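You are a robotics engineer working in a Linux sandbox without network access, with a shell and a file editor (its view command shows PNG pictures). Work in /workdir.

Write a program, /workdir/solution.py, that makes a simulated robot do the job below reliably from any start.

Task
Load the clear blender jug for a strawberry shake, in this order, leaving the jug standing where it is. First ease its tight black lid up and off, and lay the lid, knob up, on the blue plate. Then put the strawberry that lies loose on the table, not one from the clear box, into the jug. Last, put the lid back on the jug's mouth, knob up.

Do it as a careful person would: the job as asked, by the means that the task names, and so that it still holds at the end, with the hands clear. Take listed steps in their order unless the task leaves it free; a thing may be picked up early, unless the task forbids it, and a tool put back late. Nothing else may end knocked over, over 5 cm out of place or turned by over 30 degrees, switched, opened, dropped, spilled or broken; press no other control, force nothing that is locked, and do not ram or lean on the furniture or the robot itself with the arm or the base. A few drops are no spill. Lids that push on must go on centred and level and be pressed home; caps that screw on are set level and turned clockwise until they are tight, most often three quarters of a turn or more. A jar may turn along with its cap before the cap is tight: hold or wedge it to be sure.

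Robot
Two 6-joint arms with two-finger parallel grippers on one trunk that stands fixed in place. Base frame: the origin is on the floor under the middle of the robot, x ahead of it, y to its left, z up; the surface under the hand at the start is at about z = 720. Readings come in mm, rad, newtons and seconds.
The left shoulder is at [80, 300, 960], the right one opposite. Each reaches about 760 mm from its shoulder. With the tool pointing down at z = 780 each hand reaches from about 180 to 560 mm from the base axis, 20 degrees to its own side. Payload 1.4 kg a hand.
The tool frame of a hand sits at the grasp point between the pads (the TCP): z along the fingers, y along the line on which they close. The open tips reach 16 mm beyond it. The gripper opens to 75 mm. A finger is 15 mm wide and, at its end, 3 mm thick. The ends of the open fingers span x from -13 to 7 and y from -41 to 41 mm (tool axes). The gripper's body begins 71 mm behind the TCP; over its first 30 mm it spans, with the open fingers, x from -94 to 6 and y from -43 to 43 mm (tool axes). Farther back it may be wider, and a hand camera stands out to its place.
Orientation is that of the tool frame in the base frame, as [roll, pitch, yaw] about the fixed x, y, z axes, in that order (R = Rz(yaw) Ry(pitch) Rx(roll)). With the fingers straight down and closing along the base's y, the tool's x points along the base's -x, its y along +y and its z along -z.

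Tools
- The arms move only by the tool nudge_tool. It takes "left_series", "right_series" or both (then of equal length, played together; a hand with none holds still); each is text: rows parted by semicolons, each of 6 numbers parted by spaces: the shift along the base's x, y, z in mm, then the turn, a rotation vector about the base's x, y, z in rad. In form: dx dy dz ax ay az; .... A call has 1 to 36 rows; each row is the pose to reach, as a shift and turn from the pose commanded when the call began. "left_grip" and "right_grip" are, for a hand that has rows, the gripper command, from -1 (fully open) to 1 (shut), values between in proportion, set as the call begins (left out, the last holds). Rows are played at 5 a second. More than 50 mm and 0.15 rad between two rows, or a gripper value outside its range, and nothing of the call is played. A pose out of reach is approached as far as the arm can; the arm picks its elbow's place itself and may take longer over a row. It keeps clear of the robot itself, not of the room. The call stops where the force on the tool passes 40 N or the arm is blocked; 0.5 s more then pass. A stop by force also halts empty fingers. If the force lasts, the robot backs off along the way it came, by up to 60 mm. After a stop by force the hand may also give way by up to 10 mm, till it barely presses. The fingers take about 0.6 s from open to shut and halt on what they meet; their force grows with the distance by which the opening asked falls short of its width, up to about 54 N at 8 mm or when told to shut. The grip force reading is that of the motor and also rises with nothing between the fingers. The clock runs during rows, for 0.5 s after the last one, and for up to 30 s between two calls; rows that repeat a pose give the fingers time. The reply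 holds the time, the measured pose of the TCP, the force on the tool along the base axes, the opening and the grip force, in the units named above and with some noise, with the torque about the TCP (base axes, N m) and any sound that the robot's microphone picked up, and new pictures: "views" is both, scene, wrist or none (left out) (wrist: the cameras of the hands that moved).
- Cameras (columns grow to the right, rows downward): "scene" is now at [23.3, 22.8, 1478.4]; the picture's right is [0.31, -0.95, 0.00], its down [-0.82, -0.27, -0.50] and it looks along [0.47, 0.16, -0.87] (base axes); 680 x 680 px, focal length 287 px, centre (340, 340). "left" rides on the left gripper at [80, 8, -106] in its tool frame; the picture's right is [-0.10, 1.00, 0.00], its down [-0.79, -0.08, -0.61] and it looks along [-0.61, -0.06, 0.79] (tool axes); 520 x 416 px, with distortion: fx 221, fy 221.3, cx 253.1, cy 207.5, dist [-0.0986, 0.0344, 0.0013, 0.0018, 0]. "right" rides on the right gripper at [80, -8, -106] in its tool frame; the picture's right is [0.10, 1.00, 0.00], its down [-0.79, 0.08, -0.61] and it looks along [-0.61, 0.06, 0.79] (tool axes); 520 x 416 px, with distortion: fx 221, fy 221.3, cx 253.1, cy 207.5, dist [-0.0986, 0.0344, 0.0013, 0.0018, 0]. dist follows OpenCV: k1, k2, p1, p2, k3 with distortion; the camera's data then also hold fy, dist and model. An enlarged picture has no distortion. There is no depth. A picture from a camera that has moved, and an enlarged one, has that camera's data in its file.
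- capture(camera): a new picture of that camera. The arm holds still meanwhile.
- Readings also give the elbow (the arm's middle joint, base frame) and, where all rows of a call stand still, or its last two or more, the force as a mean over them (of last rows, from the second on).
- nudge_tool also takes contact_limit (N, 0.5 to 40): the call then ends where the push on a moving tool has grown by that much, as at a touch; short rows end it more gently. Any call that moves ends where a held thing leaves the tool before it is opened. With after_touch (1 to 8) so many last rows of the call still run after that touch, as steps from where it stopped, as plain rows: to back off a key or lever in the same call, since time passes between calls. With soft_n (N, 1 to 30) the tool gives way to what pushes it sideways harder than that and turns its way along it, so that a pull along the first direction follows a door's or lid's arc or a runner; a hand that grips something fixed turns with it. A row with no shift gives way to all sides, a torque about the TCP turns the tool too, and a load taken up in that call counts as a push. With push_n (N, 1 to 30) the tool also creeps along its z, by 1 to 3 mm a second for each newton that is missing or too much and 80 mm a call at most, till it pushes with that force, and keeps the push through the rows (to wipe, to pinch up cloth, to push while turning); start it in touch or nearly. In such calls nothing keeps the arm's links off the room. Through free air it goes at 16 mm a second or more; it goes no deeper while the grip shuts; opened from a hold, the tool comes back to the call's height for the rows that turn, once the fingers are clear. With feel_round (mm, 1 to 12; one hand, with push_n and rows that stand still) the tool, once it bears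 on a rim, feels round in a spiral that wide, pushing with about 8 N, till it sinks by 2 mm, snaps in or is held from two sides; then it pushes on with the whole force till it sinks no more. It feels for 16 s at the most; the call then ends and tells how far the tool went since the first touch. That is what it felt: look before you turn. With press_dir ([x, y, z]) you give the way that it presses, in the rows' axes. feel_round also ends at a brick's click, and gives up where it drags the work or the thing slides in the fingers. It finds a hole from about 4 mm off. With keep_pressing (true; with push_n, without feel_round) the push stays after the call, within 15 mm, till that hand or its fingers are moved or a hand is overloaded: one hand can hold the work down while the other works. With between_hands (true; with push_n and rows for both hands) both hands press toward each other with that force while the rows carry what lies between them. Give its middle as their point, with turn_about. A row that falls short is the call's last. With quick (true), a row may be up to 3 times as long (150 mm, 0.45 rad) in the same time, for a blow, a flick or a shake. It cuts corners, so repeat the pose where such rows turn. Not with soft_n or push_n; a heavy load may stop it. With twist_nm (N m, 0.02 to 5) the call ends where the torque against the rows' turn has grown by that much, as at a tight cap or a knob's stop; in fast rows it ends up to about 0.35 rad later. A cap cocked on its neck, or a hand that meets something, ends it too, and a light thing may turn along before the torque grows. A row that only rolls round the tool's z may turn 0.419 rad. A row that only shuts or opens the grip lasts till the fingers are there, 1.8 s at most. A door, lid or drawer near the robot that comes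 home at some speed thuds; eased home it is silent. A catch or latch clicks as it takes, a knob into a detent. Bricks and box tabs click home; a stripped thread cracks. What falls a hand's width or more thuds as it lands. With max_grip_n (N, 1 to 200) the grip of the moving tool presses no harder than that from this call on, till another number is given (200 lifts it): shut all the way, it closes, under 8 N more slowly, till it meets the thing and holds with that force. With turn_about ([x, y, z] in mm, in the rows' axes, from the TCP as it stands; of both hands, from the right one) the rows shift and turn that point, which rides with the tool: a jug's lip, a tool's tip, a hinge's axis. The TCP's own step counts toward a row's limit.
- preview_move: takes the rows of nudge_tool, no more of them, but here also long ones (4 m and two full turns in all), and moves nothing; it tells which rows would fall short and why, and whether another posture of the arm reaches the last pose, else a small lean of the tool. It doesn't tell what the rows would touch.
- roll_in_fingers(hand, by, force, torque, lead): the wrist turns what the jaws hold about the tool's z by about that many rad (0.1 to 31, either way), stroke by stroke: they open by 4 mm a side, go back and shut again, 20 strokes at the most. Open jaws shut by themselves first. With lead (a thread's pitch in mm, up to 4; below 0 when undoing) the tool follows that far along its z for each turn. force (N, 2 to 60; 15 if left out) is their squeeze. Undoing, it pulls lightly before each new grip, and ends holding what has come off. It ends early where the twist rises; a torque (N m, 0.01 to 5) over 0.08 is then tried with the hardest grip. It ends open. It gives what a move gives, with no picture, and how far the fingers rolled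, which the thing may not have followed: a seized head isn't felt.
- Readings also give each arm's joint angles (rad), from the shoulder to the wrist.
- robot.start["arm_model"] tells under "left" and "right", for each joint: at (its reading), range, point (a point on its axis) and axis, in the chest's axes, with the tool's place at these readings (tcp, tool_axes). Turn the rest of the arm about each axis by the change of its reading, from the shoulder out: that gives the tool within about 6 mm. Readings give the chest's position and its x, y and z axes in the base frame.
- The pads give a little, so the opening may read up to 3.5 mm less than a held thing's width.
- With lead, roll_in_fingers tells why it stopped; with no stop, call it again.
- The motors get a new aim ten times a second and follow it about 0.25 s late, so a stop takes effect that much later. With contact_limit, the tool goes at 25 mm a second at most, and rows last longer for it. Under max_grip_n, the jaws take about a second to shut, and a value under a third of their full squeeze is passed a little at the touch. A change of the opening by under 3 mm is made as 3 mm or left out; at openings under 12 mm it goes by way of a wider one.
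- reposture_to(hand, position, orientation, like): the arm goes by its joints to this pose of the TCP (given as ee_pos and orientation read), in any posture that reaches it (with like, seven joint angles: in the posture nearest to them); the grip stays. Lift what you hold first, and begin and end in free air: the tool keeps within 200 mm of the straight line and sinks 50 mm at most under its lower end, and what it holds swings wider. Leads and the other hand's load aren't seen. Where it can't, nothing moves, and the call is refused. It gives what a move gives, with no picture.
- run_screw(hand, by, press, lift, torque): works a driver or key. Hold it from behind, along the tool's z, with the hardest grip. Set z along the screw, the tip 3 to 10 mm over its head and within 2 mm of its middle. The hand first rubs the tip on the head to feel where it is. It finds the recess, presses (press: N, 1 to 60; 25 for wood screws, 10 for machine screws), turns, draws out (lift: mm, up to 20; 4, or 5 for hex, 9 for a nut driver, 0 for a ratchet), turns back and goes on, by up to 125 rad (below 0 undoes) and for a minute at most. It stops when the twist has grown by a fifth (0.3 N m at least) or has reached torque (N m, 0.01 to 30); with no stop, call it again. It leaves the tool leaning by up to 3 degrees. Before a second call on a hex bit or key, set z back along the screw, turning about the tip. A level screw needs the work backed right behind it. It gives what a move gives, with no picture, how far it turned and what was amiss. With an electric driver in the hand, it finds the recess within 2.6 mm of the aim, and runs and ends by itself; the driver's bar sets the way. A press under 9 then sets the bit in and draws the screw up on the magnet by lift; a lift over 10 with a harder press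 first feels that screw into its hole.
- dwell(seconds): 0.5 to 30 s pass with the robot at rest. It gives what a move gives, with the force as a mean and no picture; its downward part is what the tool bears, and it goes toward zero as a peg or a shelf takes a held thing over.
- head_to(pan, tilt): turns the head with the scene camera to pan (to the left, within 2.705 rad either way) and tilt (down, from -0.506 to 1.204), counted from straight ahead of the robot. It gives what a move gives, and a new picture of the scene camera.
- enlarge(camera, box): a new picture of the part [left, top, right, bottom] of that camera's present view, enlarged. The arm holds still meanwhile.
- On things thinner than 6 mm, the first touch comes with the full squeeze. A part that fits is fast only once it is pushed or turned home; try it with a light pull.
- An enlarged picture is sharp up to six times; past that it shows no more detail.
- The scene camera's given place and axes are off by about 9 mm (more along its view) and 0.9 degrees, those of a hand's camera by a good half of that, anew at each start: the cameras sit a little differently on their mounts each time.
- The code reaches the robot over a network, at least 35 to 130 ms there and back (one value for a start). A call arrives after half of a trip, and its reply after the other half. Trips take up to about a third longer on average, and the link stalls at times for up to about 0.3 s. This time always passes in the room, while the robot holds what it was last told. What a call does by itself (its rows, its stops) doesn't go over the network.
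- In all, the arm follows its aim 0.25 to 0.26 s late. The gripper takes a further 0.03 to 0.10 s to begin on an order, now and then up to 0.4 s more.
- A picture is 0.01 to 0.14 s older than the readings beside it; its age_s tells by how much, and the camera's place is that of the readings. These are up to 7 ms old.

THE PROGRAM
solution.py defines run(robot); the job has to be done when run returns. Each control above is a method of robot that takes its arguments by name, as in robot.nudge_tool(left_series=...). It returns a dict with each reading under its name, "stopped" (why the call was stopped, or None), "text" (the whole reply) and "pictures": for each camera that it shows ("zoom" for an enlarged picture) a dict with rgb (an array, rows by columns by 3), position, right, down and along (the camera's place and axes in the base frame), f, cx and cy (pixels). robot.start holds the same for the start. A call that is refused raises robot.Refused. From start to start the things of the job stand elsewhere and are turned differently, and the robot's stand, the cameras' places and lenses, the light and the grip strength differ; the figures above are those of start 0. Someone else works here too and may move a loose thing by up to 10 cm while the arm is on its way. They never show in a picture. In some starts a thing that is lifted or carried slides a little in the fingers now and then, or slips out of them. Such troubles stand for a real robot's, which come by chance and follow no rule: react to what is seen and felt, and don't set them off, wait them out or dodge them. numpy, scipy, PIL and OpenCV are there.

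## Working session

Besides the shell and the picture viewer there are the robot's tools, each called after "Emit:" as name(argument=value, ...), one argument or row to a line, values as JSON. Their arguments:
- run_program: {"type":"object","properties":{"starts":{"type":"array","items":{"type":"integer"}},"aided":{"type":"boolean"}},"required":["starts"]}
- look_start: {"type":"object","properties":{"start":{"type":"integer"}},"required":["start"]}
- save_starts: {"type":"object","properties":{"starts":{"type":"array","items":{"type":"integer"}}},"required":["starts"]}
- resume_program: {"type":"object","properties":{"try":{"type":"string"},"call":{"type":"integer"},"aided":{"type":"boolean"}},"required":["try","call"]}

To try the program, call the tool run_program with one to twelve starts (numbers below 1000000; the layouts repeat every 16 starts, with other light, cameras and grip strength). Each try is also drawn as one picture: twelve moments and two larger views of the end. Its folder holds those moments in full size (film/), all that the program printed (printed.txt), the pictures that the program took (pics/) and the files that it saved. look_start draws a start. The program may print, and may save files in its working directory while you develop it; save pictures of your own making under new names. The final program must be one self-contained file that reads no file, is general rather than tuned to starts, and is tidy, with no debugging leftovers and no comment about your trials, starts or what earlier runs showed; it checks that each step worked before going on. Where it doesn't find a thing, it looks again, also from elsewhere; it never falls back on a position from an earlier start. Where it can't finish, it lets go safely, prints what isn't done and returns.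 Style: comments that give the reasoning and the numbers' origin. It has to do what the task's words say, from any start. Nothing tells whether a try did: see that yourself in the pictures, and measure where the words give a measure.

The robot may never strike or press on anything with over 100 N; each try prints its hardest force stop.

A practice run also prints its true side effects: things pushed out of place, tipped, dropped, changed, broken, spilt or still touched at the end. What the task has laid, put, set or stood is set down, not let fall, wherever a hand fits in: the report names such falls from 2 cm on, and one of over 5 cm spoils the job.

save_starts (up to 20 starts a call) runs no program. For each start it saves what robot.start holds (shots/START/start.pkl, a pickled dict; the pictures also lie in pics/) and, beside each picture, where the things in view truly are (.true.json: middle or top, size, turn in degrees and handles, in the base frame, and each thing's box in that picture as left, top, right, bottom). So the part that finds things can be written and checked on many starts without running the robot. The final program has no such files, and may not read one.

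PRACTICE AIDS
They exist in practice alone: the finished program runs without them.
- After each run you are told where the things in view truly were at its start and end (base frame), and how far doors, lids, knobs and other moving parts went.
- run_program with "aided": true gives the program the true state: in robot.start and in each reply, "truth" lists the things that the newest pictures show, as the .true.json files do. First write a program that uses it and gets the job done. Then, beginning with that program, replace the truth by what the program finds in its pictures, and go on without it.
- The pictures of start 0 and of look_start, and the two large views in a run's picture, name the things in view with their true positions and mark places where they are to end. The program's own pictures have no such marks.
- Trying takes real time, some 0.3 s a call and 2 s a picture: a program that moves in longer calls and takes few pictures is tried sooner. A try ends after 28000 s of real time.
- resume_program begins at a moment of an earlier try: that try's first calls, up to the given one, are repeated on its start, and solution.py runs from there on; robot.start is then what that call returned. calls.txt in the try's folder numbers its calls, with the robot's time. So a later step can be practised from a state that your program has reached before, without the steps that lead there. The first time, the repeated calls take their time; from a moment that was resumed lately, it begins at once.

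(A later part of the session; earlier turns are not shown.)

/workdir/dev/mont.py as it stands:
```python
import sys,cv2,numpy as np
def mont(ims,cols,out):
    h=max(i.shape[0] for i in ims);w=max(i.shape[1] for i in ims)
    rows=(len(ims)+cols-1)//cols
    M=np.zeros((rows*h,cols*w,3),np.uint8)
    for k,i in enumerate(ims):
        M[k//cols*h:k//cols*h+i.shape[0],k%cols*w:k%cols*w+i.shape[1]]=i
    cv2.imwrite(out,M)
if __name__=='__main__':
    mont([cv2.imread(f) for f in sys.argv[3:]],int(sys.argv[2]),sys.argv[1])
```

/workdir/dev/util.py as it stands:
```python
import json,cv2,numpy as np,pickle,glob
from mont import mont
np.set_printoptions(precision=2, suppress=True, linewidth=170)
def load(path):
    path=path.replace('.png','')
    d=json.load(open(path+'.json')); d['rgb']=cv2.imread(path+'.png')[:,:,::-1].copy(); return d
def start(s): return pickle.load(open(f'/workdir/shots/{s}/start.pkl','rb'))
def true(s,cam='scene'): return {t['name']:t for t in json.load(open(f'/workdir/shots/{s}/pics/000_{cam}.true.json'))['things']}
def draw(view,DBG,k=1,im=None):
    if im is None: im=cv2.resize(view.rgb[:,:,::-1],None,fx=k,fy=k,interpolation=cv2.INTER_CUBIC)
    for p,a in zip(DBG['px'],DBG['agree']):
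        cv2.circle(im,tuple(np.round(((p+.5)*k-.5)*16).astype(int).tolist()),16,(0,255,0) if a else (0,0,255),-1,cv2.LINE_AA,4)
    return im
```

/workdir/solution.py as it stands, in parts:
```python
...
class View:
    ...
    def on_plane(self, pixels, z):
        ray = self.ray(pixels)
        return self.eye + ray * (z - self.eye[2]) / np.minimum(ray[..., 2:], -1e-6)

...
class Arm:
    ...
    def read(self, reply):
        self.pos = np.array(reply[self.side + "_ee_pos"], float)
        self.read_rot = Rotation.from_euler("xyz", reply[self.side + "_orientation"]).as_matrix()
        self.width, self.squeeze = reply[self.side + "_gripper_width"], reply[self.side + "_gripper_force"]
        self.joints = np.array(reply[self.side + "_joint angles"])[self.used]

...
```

Emit:
run_program(
  starts=[64,66,67,68,69,70,71,72,73,74,75,76],
)

```text
start 64: the program ran to its end; ended at 150 s after 138 calls; force stops 0; side effects: none; picture: runs/058_start64/film.png
truly, at the start (base frame, mm): blender lid middle [430.0, 31.0, 932.0], turned -164.0 degrees; side plate middle [382.0, 375.0, 730.0], turned -49.0 degrees; strawberry middle [461.0, -255.0, 742.0], turned -140.0 degrees; blender jug middle [406.0, 24.0, 823.0], turned -164.0 degrees; dough ball middle [705.0, 232.0, 753.0]; pastry board middle [700.0, 230.0, 728.0], turned -88.0 degrees; cooling rack middle [770.0, -160.0, 729.0], turned 0.0 degrees
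truly, at the end (base frame, mm): blender lid middle [431.0, 30.0, 932.0], turned -165.0 degrees; side plate middle [382.0, 375.0, 730.0], turned -49.0 degrees; strawberry middle [421.0, 61.0, 772.0], turned -139.0 degrees; blender jug middle [406.0, 24.0, 823.0], turned -164.0 degrees
Done: the strawberry is in the jug and the lid is back on.

start 66: the program ran to its end; ended at 175 s after 152 calls; force stops 0; side effects: none; picture: runs/058_start66/film.png
truly, at the start (base frame, mm): blender lid middle [630.0, 50.0, 932.0], turned -90.0 degrees; side plate middle [529.0, 426.0, 730.0], turned 124.0 degrees; strawberry middle [520.0, -188.0, 742.0], turned 99.0 degrees; blender jug middle [630.0, 25.0, 823.0], turned -90.0 degrees; dough ball middle [805.0, 282.0, 753.0]; pastry board middle [800.0, 280.0, 728.0], turned -88.0 degrees
truly, at the end (base frame, mm): blender lid middle [634.0, 52.0, 932.0], turned -89.0 degrees; side plate middle [529.0, 426.0, 730.0], turned 124.0 degrees; strawberry middle [637.0, 72.0, 768.0], turned 20.0 degrees; blender jug middle [630.0, 25.0, 823.0], turned -90.0 degrees
Done: the strawberry is in the jug and the lid is back on.

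start 67: the program ran to its end; ended at 177 s after 163 calls; force stops 0; side effects: none; picture: runs/058_start67/film.png
truly, at the start (base frame, mm): blender lid middle [489.0, -50.0, 932.0], turned -171.0 degrees; side plate middle [401.0, 171.0, 730.0], turned -92.0 degrees; strawberry middle [544.0, -235.0, 742.0], turned 26.0 degrees; blender jug middle [464.0, -54.0, 823.0], turned -171.0 degrees; dough ball middle [755.0, 182.0, 753.0]; pastry board middle [750.0, 180.0, 728.0], turned -88.0 degrees
truly, at the end (base frame, mm): blender lid middle [487.0, -53.0, 932.0], turned -170.0 degrees; side plate middle [401.0, 171.0, 730.0], turned -92.0 degrees; strawberry middle [475.0, -74.0, 764.0], turned -27.0 degrees; blender jug middle [464.0, -54.0, 823.0], turned -171.0 degrees
Setback: it slipped out of the left hand
Done: the strawberry is in the jug and the lid is back on.

start 68: the program ran to its end; ended at 149 s after 138 calls; force stops 0; side effects: none; picture: runs/058_start68/film.png
truly, at the start (base frame, mm): blender lid middle [479.0, -52.0, 932.0], turned 179.0 degrees; side plate middle [438.0, 142.0, 730.0], turned 86.0 degrees; strawberry middle [544.0, -308.0, 742.0], turned 131.0 degrees; blender jug middle [454.0, -51.0, 823.0], turned 179.0 degrees; dough ball middle [755.0, 232.0, 753.0]; pastry board middle [750.0, 230.0, 728.0], turned -88.0 degrees
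truly, at the end (base frame, mm): blender lid middle [478.0, -54.0, 932.0], turned 178.0 degrees; side plate middle [438.0, 142.0, 730.0], turned 86.0 degrees; strawberry middle [496.0, -29.0, 771.0], turned -139.0 degrees; blender jug middle [454.0, -51.0, 823.0], turned 179.0 degrees
Done: the strawberry is in the jug and the lid is back on.

start 69: the program ran to its end; ended at 174 s after 153 calls; force stops 0; side effects: none; picture: runs/058_start69/film.png
truly, at the start (base frame, mm): blender lid middle [580.0, 0.0, 932.0], turned -90.0 degrees; side plate middle [435.0, 322.0, 730.0], turned 54.0 degrees; strawberry middle [422.0, -108.0, 742.0], turned 147.0 degrees; blender jug middle [580.0, -25.0, 823.0], turned -90.0 degrees; dough ball middle [755.0, 232.0, 753.0]; pastry board middle [750.0, 230.0, 728.0], turned -88.0 degrees
truly, at the end (base frame, mm): blender lid middle [581.0, 0.0, 932.0], turned -89.0 degrees; side plate middle [435.0, 322.0, 730.0], turned 54.0 degrees; strawberry middle [574.0, 30.0, 775.0], turned -103.0 degrees; blender jug middle [580.0, -25.0, 823.0], turned -90.0 degrees
Done: the strawberry is in the jug and the lid is back on.

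start 70: the program ran to its end; ended at 158 s after 149 calls; force stops 0; side effects: none; picture: runs/058_start70/film.png
truly, at the start (base frame, mm): blender lid middle [414.0, -43.0, 932.0], turned -27.0 degrees; side plate middle [442.0, 332.0, 730.0], turned 70.0 degrees; strawberry middle [414.0, -259.0, 742.0], turned 38.0 degrees; blender jug middle [436.0, -55.0, 823.0], turned -28.0 degrees; dough ball middle [705.0, 232.0, 753.0]; pastry board middle [700.0, 230.0, 728.0], turned -88.0 degrees; cooling rack middle [770.0, -160.0, 729.0], turned 0.0 degrees
truly, at the end (base frame, mm): blender lid middle [415.0, -46.0, 932.0], turned -31.0 degrees; side plate middle [442.0, 332.0, 730.0], turned 70.0 degrees; strawberry middle [385.0, -43.0, 764.0], turned 86.0 degrees; blender jug middle [436.0, -55.0, 823.0], turned -27.0 degrees
Done: the strawberry is in the jug and the lid is back on.

start 71: the program ran to its end; ended at 160 s after 143 calls; force stops 0; side effects: none; picture: runs/058_start71/film.png
truly, at the start (base frame, mm): blender lid middle [476.0, 27.0, 932.0], turned -2.0 degrees; side plate middle [463.0, 307.0, 730.0], turned -32.0 degrees; strawberry middle [380.0, -167.0, 742.0], turned -34.0 degrees; blender jug middle [501.0, 26.0, 823.0], turned -2.0 degrees; dough ball middle [755.0, 232.0, 753.0]; pastry board middle [750.0, 230.0, 728.0], turned -88.0 degrees
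truly, at the end (base frame, mm): blender lid middle [478.0, 26.0, 932.0], turned -4.0 degrees; side plate middle [463.0, 307.0, 730.0], turned -32.0 degrees; strawberry middle [486.0, 7.0, 767.0], turned -3.0 degrees; blender jug middle [501.0, 26.0, 823.0], turned -2.0 degrees
Done: the strawberry is in the jug and the lid is back on.

start 72: the program ran to its end; ended at 159 s after 148 calls; force stops 0; side effects: none; picture: runs/058_start72/film.png
truly, at the start (base frame, mm): blender lid middle [446.0, 7.0, 932.0], turned -176.0 degrees; side plate middle [443.0, 351.0, 730.0], turned -175.0 degrees; strawberry middle [507.0, -269.0, 742.0], turned 27.0 degrees; blender jug middle [421.0, 5.0, 823.0], turned -176.0 degrees; dough ball middle [755.0, 232.0, 753.0]; pastry board middle [750.0, 230.0, 728.0], turned -88.0 degrees
truly, at the end (base frame, mm): blender lid middle [446.0, 7.0, 932.0], turned -176.0 degrees; side plate middle [443.0, 351.0, 730.0], turned -175.0 degrees; strawberry middle [464.0, -1.0, 766.0], turned -1.0 degrees; blender jug middle [421.0, 5.0, 823.0], turned -176.0 degrees
Done: the strawberry is in the jug and the lid is back on.

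start 73: the program ran to its end; ended at 165 s after 145 calls; force stops 0; side effects: none; picture: runs/058_start73/film.png
truly, at the start (base frame, mm): blender lid middle [487.0, -119.0, 932.0], turned -174.0 degrees; side plate middle [491.0, 169.0, 730.0], turned -157.0 degrees; strawberry middle [462.0, -290.0, 742.0], turned -171.0 degrees; blender jug middle [462.0, -122.0, 823.0], turned -174.0 degrees; dough ball middle [755.0, 182.0, 753.0]; pastry board middle [750.0, 180.0, 728.0], turned -88.0 degrees; glass measuring jug middle [665.0, 643.0, 779.0], turned -33.0 degrees
truly, at the end (base frame, mm): blender lid middle [488.0, -120.0, 932.0], turned -173.0 degrees; side plate middle [491.0, 169.0, 730.0], turned -157.0 degrees; strawberry middle [500.0, -95.0, 771.0], turned -160.0 degrees; blender jug middle [462.0, -122.0, 823.0], turned -174.0 degrees
Done: the strawberry is in the jug and the lid is back on.

start 74: the program ran to its end; ended at 160 s after 139 calls; force stops 0; side effects: none; picture: runs/058_start74/film.png
truly, at the start (base frame, mm): blender lid middle [517.0, -90.0, 932.0], turned 172.0 degrees; side plate middle [476.0, 287.0, 730.0], turned -155.0 degrees; strawberry middle [474.0, -351.0, 742.0], turned 37.0 degrees; blender jug middle [492.0, -86.0, 823.0], turned 172.0 degrees; dough ball middle [755.0, 182.0, 753.0]; pastry board middle [750.0, 180.0, 728.0], turned -88.0 degrees; glass measuring jug middle [665.0, 643.0, 779.0], turned -33.0 degrees
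truly, at the end (base frame, mm): blender lid middle [517.0, -91.0, 932.0], turned 172.0 degrees; side plate middle [476.0, 287.0, 730.0], turned -155.0 degrees; strawberry middle [516.0, -61.0, 764.0], turned 5.0 degrees; blender jug middle [492.0, -86.0, 823.0], turned 172.0 degrees
Done: the strawberry is in the jug and the lid is back on.

start 75: the program ran to its end; ended at 160 s after 141 calls; force stops 0; side effects: none; picture: runs/058_start75/film.png
truly, at the start (base frame, mm): blender lid middle [522.0, -53.0, 932.0], turned -167.0 degrees; side plate middle [482.0, 311.0, 730.0], turned -180.0 degrees; strawberry middle [559.0, -233.0, 742.0], turned -154.0 degrees; blender jug middle [498.0, -59.0, 823.0], turned -167.0 degrees; dough ball middle [805.0, 232.0, 753.0]; pastry board middle [800.0, 230.0, 728.0], turned -88.0 degrees
truly, at the end (base frame, mm): blender lid middle [522.0, -53.0, 932.0], turned -171.0 degrees; side plate middle [482.0, 311.0, 730.0], turned -180.0 degrees; strawberry middle [546.0, -41.0, 771.0], turned -144.0 degrees; blender jug middle [498.0, -59.0, 823.0], turned -167.0 degrees
Done: the strawberry is in the jug and the lid is back on.

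start 76: the program ran to its end; ended at 155 s after 143 calls; force stops 0; side effects: none; picture: runs/058_start76/film.png
truly, at the start (base frame, mm): blender lid middle [453.0, -8.0, 932.0], turned -10.0 degrees; side plate middle [518.0, 296.0, 730.0], turned 93.0 degrees; strawberry middle [547.0, -236.0, 742.0], turned 92.0 degrees; blender jug middle [478.0, -13.0, 823.0], turned -10.0 degrees; dough ball middle [755.0, 232.0, 753.0]; pastry board middle [750.0, 230.0, 728.0], turned -88.0 degrees
truly, at the end (base frame, mm): blender lid middle [455.0, -9.0, 932.0], turned -12.0 degrees; side plate middle [518.0, 296.0, 730.0], turned 93.0 degrees; strawberry middle [430.0, 6.0, 762.0], turned 63.0 degrees; blender jug middle [478.0, -12.0, 823.0], turned -10.0 degrees
Done: the strawberry is in the jug and the lid is back on.
```

```bash
cd /workdir && cat > dev/verify.py <<'EOF'
import sys,glob,json,cv2,numpy as np
sys.path.insert(0,'dev')
from mont import mont
ims=[]
for d in sorted(glob.glob('runs/%s_*'%sys.argv[1])):
    fs=[f for f in sorted(glob.glob(d+'/pics/*.png')) if '/000_' not in f]
    rights=[i for i,f in enumerate(fs) if 'right' in f]
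    # the close-up of the plate that follows the lid's release, and the last one of the jug
    first=[i for i in rights if i>12][0]
    scenes=[i for i,f in enumerate(fs[:first]) if 'scene' in f]
    for f in (fs[scenes[-2]+1],fs[-1]):
        im=cv2.resize(cv2.imread(f),(300,300),interpolation=cv2.INTER_AREA)
        cv2.putText(im,d.split('start')[1],(5,22),0,0.7,(0,255,255),2); ims.append(im)
mont(ims,6,'dev/m.png')
EOF
python3 dev/verify.py 058; grep -n -i "thud\|left the tool" runs/058_start67/calls.txt | head
```

```text
(no output)
```

View /workdir/dev/m.png

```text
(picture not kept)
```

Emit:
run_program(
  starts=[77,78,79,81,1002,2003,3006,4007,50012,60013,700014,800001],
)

```text
start 77: the program ran to its end; ended at 153 s after 140 calls; force stops 0; side effects: none; picture: runs/059_start77/film.png
truly, at the start (base frame, mm): blender lid middle [557.0, 45.0, 932.0], turned 101.0 degrees; side plate middle [543.0, 413.0, 730.0], turned 99.0 degrees; strawberry middle [509.0, -174.0, 742.0], turned -26.0 degrees; blender jug middle [552.0, 70.0, 823.0], turned 100.0 degrees; dough ball middle [805.0, 282.0, 753.0]; pastry board middle [800.0, 280.0, 728.0], turned -88.0 degrees
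truly, at the end (base frame, mm): blender lid middle [560.0, 48.0, 932.0], turned 102.0 degrees; side plate middle [543.0, 413.0, 730.0], turned 99.0 degrees; strawberry middle [546.0, 71.0, 764.0], turned 17.0 degrees; blender jug middle [553.0, 70.0, 823.0], turned 101.0 degrees
Done: the strawberry is in the jug and the lid is back on.

start 78: the program ran to its end; ended at 159 s after 149 calls; force stops 0; side effects: none; picture: runs/059_start78/film.png
truly, at the start (base frame, mm): blender lid middle [482.0, -12.0, 932.0], turned -93.0 degrees; side plate middle [481.0, 291.0, 730.0], turned 121.0 degrees; strawberry middle [503.0, -352.0, 742.0], turned -127.0 degrees; blender jug middle [481.0, -37.0, 823.0], turned -93.0 degrees; dough ball middle [755.0, 182.0, 753.0]; pastry board middle [750.0, 180.0, 728.0], turned -88.0 degrees
truly, at the end (base frame, mm): blender lid middle [483.0, -12.0, 932.0], turned -90.0 degrees; side plate middle [481.0, 291.0, 730.0], turned 121.0 degrees; strawberry middle [460.0, -36.0, 774.0], turned 42.0 degrees; blender jug middle [481.0, -37.0, 823.0], turned -93.0 degrees
Done: the strawberry is in the jug and the lid is back on.

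start 79: the program ran to its end; ended at 161 s after 144 calls; force stops 0; side effects: none; picture: runs/059_start79/film.png
truly, at the start (base frame, mm): blender lid middle [496.0, 5.0, 932.0], turned -120.0 degrees; side plate middle [479.0, 232.0, 730.0], turned 10.0 degrees; strawberry middle [531.0, -216.0, 742.0], turned 169.0 degrees; blender jug middle [483.0, -17.0, 823.0], turned -120.0 degrees; dough ball middle [755.0, 232.0, 753.0]; pastry board middle [750.0, 230.0, 728.0], turned -88.0 degrees
truly, at the end (base frame, mm): blender lid middle [494.0, 2.0, 932.0], turned -120.0 degrees; side plate middle [479.0, 232.0, 730.0], turned 10.0 degrees; strawberry middle [496.0, 36.0, 774.0], turned -131.0 degrees; blender jug middle [483.0, -17.0, 823.0], turned -120.0 degrees
Setback: it slid in the right hand
Done: the strawberry is in the jug and the lid is back on.

start 81: the program ran to its end; ended at 258 s after 220 calls; force stops 0; side effects: none; picture: runs/059_start81/film.png
truly, at the start (base frame, mm): blender lid middle [518.0, 47.0, 932.0], turned 112.0 degrees; side plate middle [487.0, 416.0, 730.0], turned 113.0 degrees; strawberry middle [615.0, -133.0, 742.0], turned 8.0 degrees; blender jug middle [509.0, 70.0, 823.0], turned 112.0 degrees; dough ball middle [805.0, 282.0, 753.0]; pastry board middle [800.0, 280.0, 728.0], turned -88.0 degrees
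truly, at the end (base frame, mm): blender lid middle [520.0, 49.0, 932.0], turned 110.0 degrees; side plate middle [487.0, 416.0, 730.0], turned 113.0 degrees; strawberry middle [511.0, 21.0, 761.0], turned -10.0 degrees; blender jug middle [509.0, 70.0, 823.0], turned 112.0 degrees
Setback: it slipped out of the left hand
Setback: it slipped out of the left hand
Setback: it slipped out of the left hand
Done: the strawberry is in the jug and the lid is back on.

start 1002: the program ran to its end; ended at 162 s after 144 calls; force stops 0; side effects: none; picture: runs/059_start1002/film.png
truly, at the start (base frame, mm): blender lid middle [517.0, -90.0, 932.0], turned 172.0 degrees; side plate middle [476.0, 287.0, 730.0], turned -155.0 degrees; strawberry middle [474.0, -351.0, 742.0], turned 37.0 degrees; blender jug middle [492.0, -86.0, 823.0], turned 172.0 degrees; dough ball middle [755.0, 182.0, 753.0]; pastry board middle [750.0, 180.0, 728.0], turned -88.0 degrees; glass measuring jug middle [665.0, 643.0, 779.0], turned -33.0 degrees
truly, at the end (base frame, mm): blender lid middle [518.0, -90.0, 932.0], turned 173.0 degrees; side plate middle [476.0, 287.0, 730.0], turned -155.0 degrees; strawberry middle [514.0, -61.0, 764.0], turned 11.0 degrees; blender jug middle [492.0, -86.0, 823.0], turned 172.0 degrees
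Done: the strawberry is in the jug and the lid is back on.

start 2003: the program ran to its end; ended at 152 s after 140 calls; force stops 0; side effects: none; picture: runs/059_start2003/film.png
truly, at the start (base frame, mm): blender lid middle [489.0, -50.0, 932.0], turned -171.0 degrees; side plate middle [401.0, 171.0, 730.0], turned -92.0 degrees; strawberry middle [544.0, -235.0, 742.0], turned 26.0 degrees; blender jug middle [464.0, -54.0, 823.0], turned -171.0 degrees; dough ball middle [755.0, 182.0, 753.0]; pastry board middle [750.0, 180.0, 728.0], turned -88.0 degrees
truly, at the end (base frame, mm): blender lid middle [487.0, -53.0, 932.0], turned -174.0 degrees; side plate middle [401.0, 171.0, 730.0], turned -91.0 degrees; strawberry middle [463.0, -39.0, 766.0], turned 79.0 degrees; blender jug middle [464.0, -54.0, 823.0], turned -171.0 degrees
Done: the strawberry is in the jug and the lid is back on.

start 3006: the program ran to its end; ended at 156 s after 145 calls; force stops 0; side effects: none; picture: runs/059_start3006/film.png
truly, at the start (base frame, mm): blender lid middle [482.0, -12.0, 932.0], turned -93.0 degrees; side plate middle [481.0, 291.0, 730.0], turned 121.0 degrees; strawberry middle [503.0, -352.0, 742.0], turned -127.0 degrees; blender jug middle [481.0, -37.0, 823.0], turned -93.0 degrees; dough ball middle [755.0, 182.0, 753.0]; pastry board middle [750.0, 180.0, 728.0], turned -88.0 degrees
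truly, at the end (base frame, mm): blender lid middle [480.0, -15.0, 932.0], turned -91.0 degrees; side plate middle [481.0, 291.0, 730.0], turned 121.0 degrees; strawberry middle [476.0, 20.0, 775.0], turned -100.0 degrees; blender jug middle [481.0, -37.0, 823.0], turned -93.0 degrees
Done: the strawberry is in the jug and the lid is back on.

start 4007: the program ran to its end; ended at 158 s after 142 calls; force stops 0; side effects: none; picture: runs/059_start4007/film.png
truly, at the start (base frame, mm): blender lid middle [476.0, 27.0, 932.0], turned -2.0 degrees; side plate middle [463.0, 307.0, 730.0], turned -32.0 degrees; strawberry middle [380.0, -167.0, 742.0], turned -34.0 degrees; blender jug middle [501.0, 26.0, 823.0], turned -2.0 degrees; dough ball middle [755.0, 232.0, 753.0]; pastry board middle [750.0, 230.0, 728.0], turned -88.0 degrees
truly, at the end (base frame, mm): blender lid middle [478.0, 28.0, 932.0], turned -1.0 degrees; side plate middle [463.0, 307.0, 730.0], turned -32.0 degrees; strawberry middle [450.0, 37.0, 762.0], turned 69.0 degrees; blender jug middle [501.0, 26.0, 823.0], turned -2.0 degrees
Done: the strawberry is in the jug and the lid is back on.

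start 50012: the program ran to its end; ended at 174 s after 154 calls; force stops 0; side effects: none; picture: runs/059_start50012/film.png
truly, at the start (base frame, mm): blender lid middle [453.0, -8.0, 932.0], turned -10.0 degrees; side plate middle [518.0, 296.0, 730.0], turned 93.0 degrees; strawberry middle [547.0, -236.0, 742.0], turned 92.0 degrees; blender jug middle [478.0, -13.0, 823.0], turned -10.0 degrees; dough ball middle [755.0, 232.0, 753.0]; pastry board middle [750.0, 230.0, 728.0], turned -88.0 degrees
truly, at the end (base frame, mm): blender lid middle [454.0, -8.0, 932.0], turned -11.0 degrees; side plate middle [518.0, 296.0, 730.0], turned 93.0 degrees; strawberry middle [433.0, -29.0, 764.0], turned -45.0 degrees; blender jug middle [478.0, -13.0, 823.0], turned -10.0 degrees
Done: the strawberry is in the jug and the lid is back on.

start 60013: the program ran to its end; ended at 175 s after 150 calls; force stops 0; side effects: none; picture: runs/059_start60013/film.png
truly, at the start (base frame, mm): blender lid middle [557.0, 45.0, 932.0], turned 101.0 degrees; side plate middle [543.0, 413.0, 730.0], turned 99.0 degrees; strawberry middle [509.0, -174.0, 742.0], turned -26.0 degrees; blender jug middle [552.0, 70.0, 823.0], turned 100.0 degrees; dough ball middle [805.0, 282.0, 753.0]; pastry board middle [800.0, 280.0, 728.0], turned -88.0 degrees
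truly, at the end (base frame, mm): blender lid middle [555.0, 43.0, 932.0], turned 105.0 degrees; side plate middle [543.0, 413.0, 730.0], turned 99.0 degrees; strawberry middle [575.0, 60.0, 772.0], turned 23.0 degrees; blender jug middle [552.0, 69.0, 823.0], turned 101.0 degrees
Done: the strawberry is in the jug and the lid is back on.

start 700014: the program ran to its end; ended at 164 s after 153 calls; force stops 0; side effects: none; picture: runs/059_start700014/film.png
truly, at the start (base frame, mm): blender lid middle [482.0, -12.0, 932.0], turned -93.0 degrees; side plate middle [481.0, 291.0, 730.0], turned 121.0 degrees; strawberry middle [503.0, -352.0, 742.0], turned -127.0 degrees; blender jug middle [481.0, -37.0, 823.0], turned -93.0 degrees; dough ball middle [755.0, 182.0, 753.0]; pastry board middle [750.0, 180.0, 728.0], turned -88.0 degrees
truly, at the end (base frame, mm): blender lid middle [482.0, -14.0, 932.0], turned -92.0 degrees; side plate middle [481.0, 291.0, 730.0], turned 121.0 degrees; strawberry middle [458.0, -30.0, 774.0], turned 40.0 degrees; blender jug middle [481.0, -37.0, 823.0], turned -92.0 degrees
Done: the strawberry is in the jug and the lid is back on.

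start 800001: the program ran to its end; ended at 163 s after 148 calls; force stops 0; side effects: none; picture: runs/059_start800001/film.png
truly, at the start (base frame, mm): blender lid middle [518.0, 47.0, 932.0], turned 112.0 degrees; side plate middle [487.0, 416.0, 730.0], turned 113.0 degrees; strawberry middle [615.0, -133.0, 742.0], turned 8.0 degrees; blender jug middle [509.0, 70.0, 823.0], turned 112.0 degrees; dough ball middle [805.0, 282.0, 753.0]; pastry board middle [800.0, 280.0, 728.0], turned -88.0 degrees
truly, at the end (base frame, mm): blender lid middle [519.0, 49.0, 932.0], turned 109.0 degrees; side plate middle [487.0, 416.0, 730.0], turned 112.0 degrees; strawberry middle [509.0, 22.0, 762.0], turned -16.0 degrees; blender jug middle [509.0, 70.0, 823.0], turned 112.0 degrees
Done: the strawberry is in the jug and the lid is back on.
```

```bash
cd /workdir && python3 dev/verify.py 059 && cat > dev/t21.py <<'EOF'
import sys,glob,json,numpy as np
sys.path.insert(0,'dev')
from util import load
g={}; exec(open('solution.py').read(),g)
for d in sorted(glob.glob('runs/05[389]_*')):
    f=sorted(glob.glob(d+'/pics/*zoom.png'))[-1]; v=g['View'](load(f))
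    mid=v.on_plane(v.size/2.0,925-80.0)
    sp=[(p,s) for p,s in g['red_spots'](v,767.0) if g['apart'](p,mid)<75]
    print(d[5:],'%.2f/%.0f'%(sum(s for _,s in sp),g['apart'](np.average([p for p,_ in sp],0,[s for _,s in sp]),mid)) if sp else 'none',end='; ')
EOF
python3 dev/t21.py; echo; grep -h "^in jug [0-9.]* \[" runs/0[45]*/log.txt | sed 's/[][]/ /g' | awk '{printf "%.2f/%.0f\n",$3,sqrt($4*$4+$5*$5)}' | sort -n | head -8 | tr '\n' ' '; echo; for s in 058_start67 059_start81; do ls runs/$s/pics | grep png | tr '\n' ' '; echo; done
```

```text
053_start48 0.75/27; 053_start53 0.84/19; 053_start54 0.62/36; 053_start56 0.39/18; 053_start57 0.80/32; 053_start58 0.72/33; 053_start59 0.79/33; 053_start60 0.79/30; 053_start61 0.91/26; 053_start62 0.76/32; 053_start63 0.74/29; 053_start65 0.90/28; 058_start64 0.07/31; 058_start66 0.90/30; 058_start67 0.21/21; 058_start68 0.92/26; 058_start69 1.03/26; 058_start70 0.66/33; 058_start71 0.69/25; 058_start72 0.42/18; 058_start73 0.40/34; 058_start74 0.71/33; 058_start75 0.84/27; 058_start76 0.79/32; 059_start1002 0.53/26; 059_start2003 0.80/32; 059_start3006 0.86/23; 059_start4007 0.81/35; 059_start50012 0.37/30; 059_start60013 0.76/32; 059_start700014 0.69/27; 059_start77 0.77/27; 059_start78 0.50/29; 059_start79 0.68/25; 059_start800001 0.89/29; 059_start81 0.84/28; 
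0.28/25 0.28/25 0.37/30 0.44/30 0.52/25 0.56/26 0.60/19 0.61/31 
000_left.png 000_right.png 000_scene.png 006_scene.png 007_zoom.png 008_scene.png 009_zoom.png 010_zoom.png 012_right.png 017_left.png 021_scene.png 022_zoom.png 023_scene.png 024_zoom.png 025_zoom.png 027_left.png 030_left.png 032_left.png 034_left.png 036_left.png 037_zoom.png 042_zoom.png 047_left.png 048_zoom.png 065_scene.png 066_zoom.png 067_scene.png 068_zoom.png 069_zoom.png 070_scene.png 071_zoom.png 072_zoom.png 076_right.png 078_right.png 080_right.png 082_right.png 109_zoom.png 110_scene.png 111_zoom.png 112_zoom.png 116_left.png 118_left.png 120_left.png 122_left.png 125_left.png 127_left.png 139_scene.png 140_zoom.png 141_zoom.png 144_left.png 147_left.png 149_left.png 151_left.png 153_left.png 155_left.png 162_left.png 165_left.png 166_zoom.png 185_scene.png 186_zoom.png 187_zoom.png 
000_left.png 000_right.png 000_scene.png 006_scene.png 007_zoom.png 008_scene.png 009_zoom.png 010_zoom.png 012_right.png 018_left.png 021_scene.png 022_zoom.png 023_scene.png 024_zoom.png 025_zoom.png 027_left.png 030_left.png 032_left.png 034_left.png 037_left.png 038_zoom.png 044_zoom.png 049_left.png 050_zoom.png 067_scene.png 068_zoom.png 069_scene.png 070_zoom.png 071_zoom.png 072_scene.png 073_zoom.png 074_zoom.png 078_right.png 080_right.png 083_right.png 085_right.png 115_zoom.png 116_scene.png 117_zoom.png 118_zoom.png 121_left.png 124_left.png 126_left.png 128_left.png 130_left.png 132_left.png 145_scene.png 146_zoom.png 147_zoom.png 150_left.png 153_left.png 155_left.png 157_left.png 159_left.png 161_left.png 173_scene.png 174_zoom.png 175_zoom.png 178_left.png 180_left.png 182_left.png 185_left.png 187_left.png 189_left.png 202_scene.png 203_zoom.png 204_zoom.png 207_left.png 209_left.png 211_left.png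 214_left.png 216_left.png 218_left.png 226_left.png 228_left.png 229_zoom.png 248_scene.png 249_zoom.png 250_zoom.png 
```

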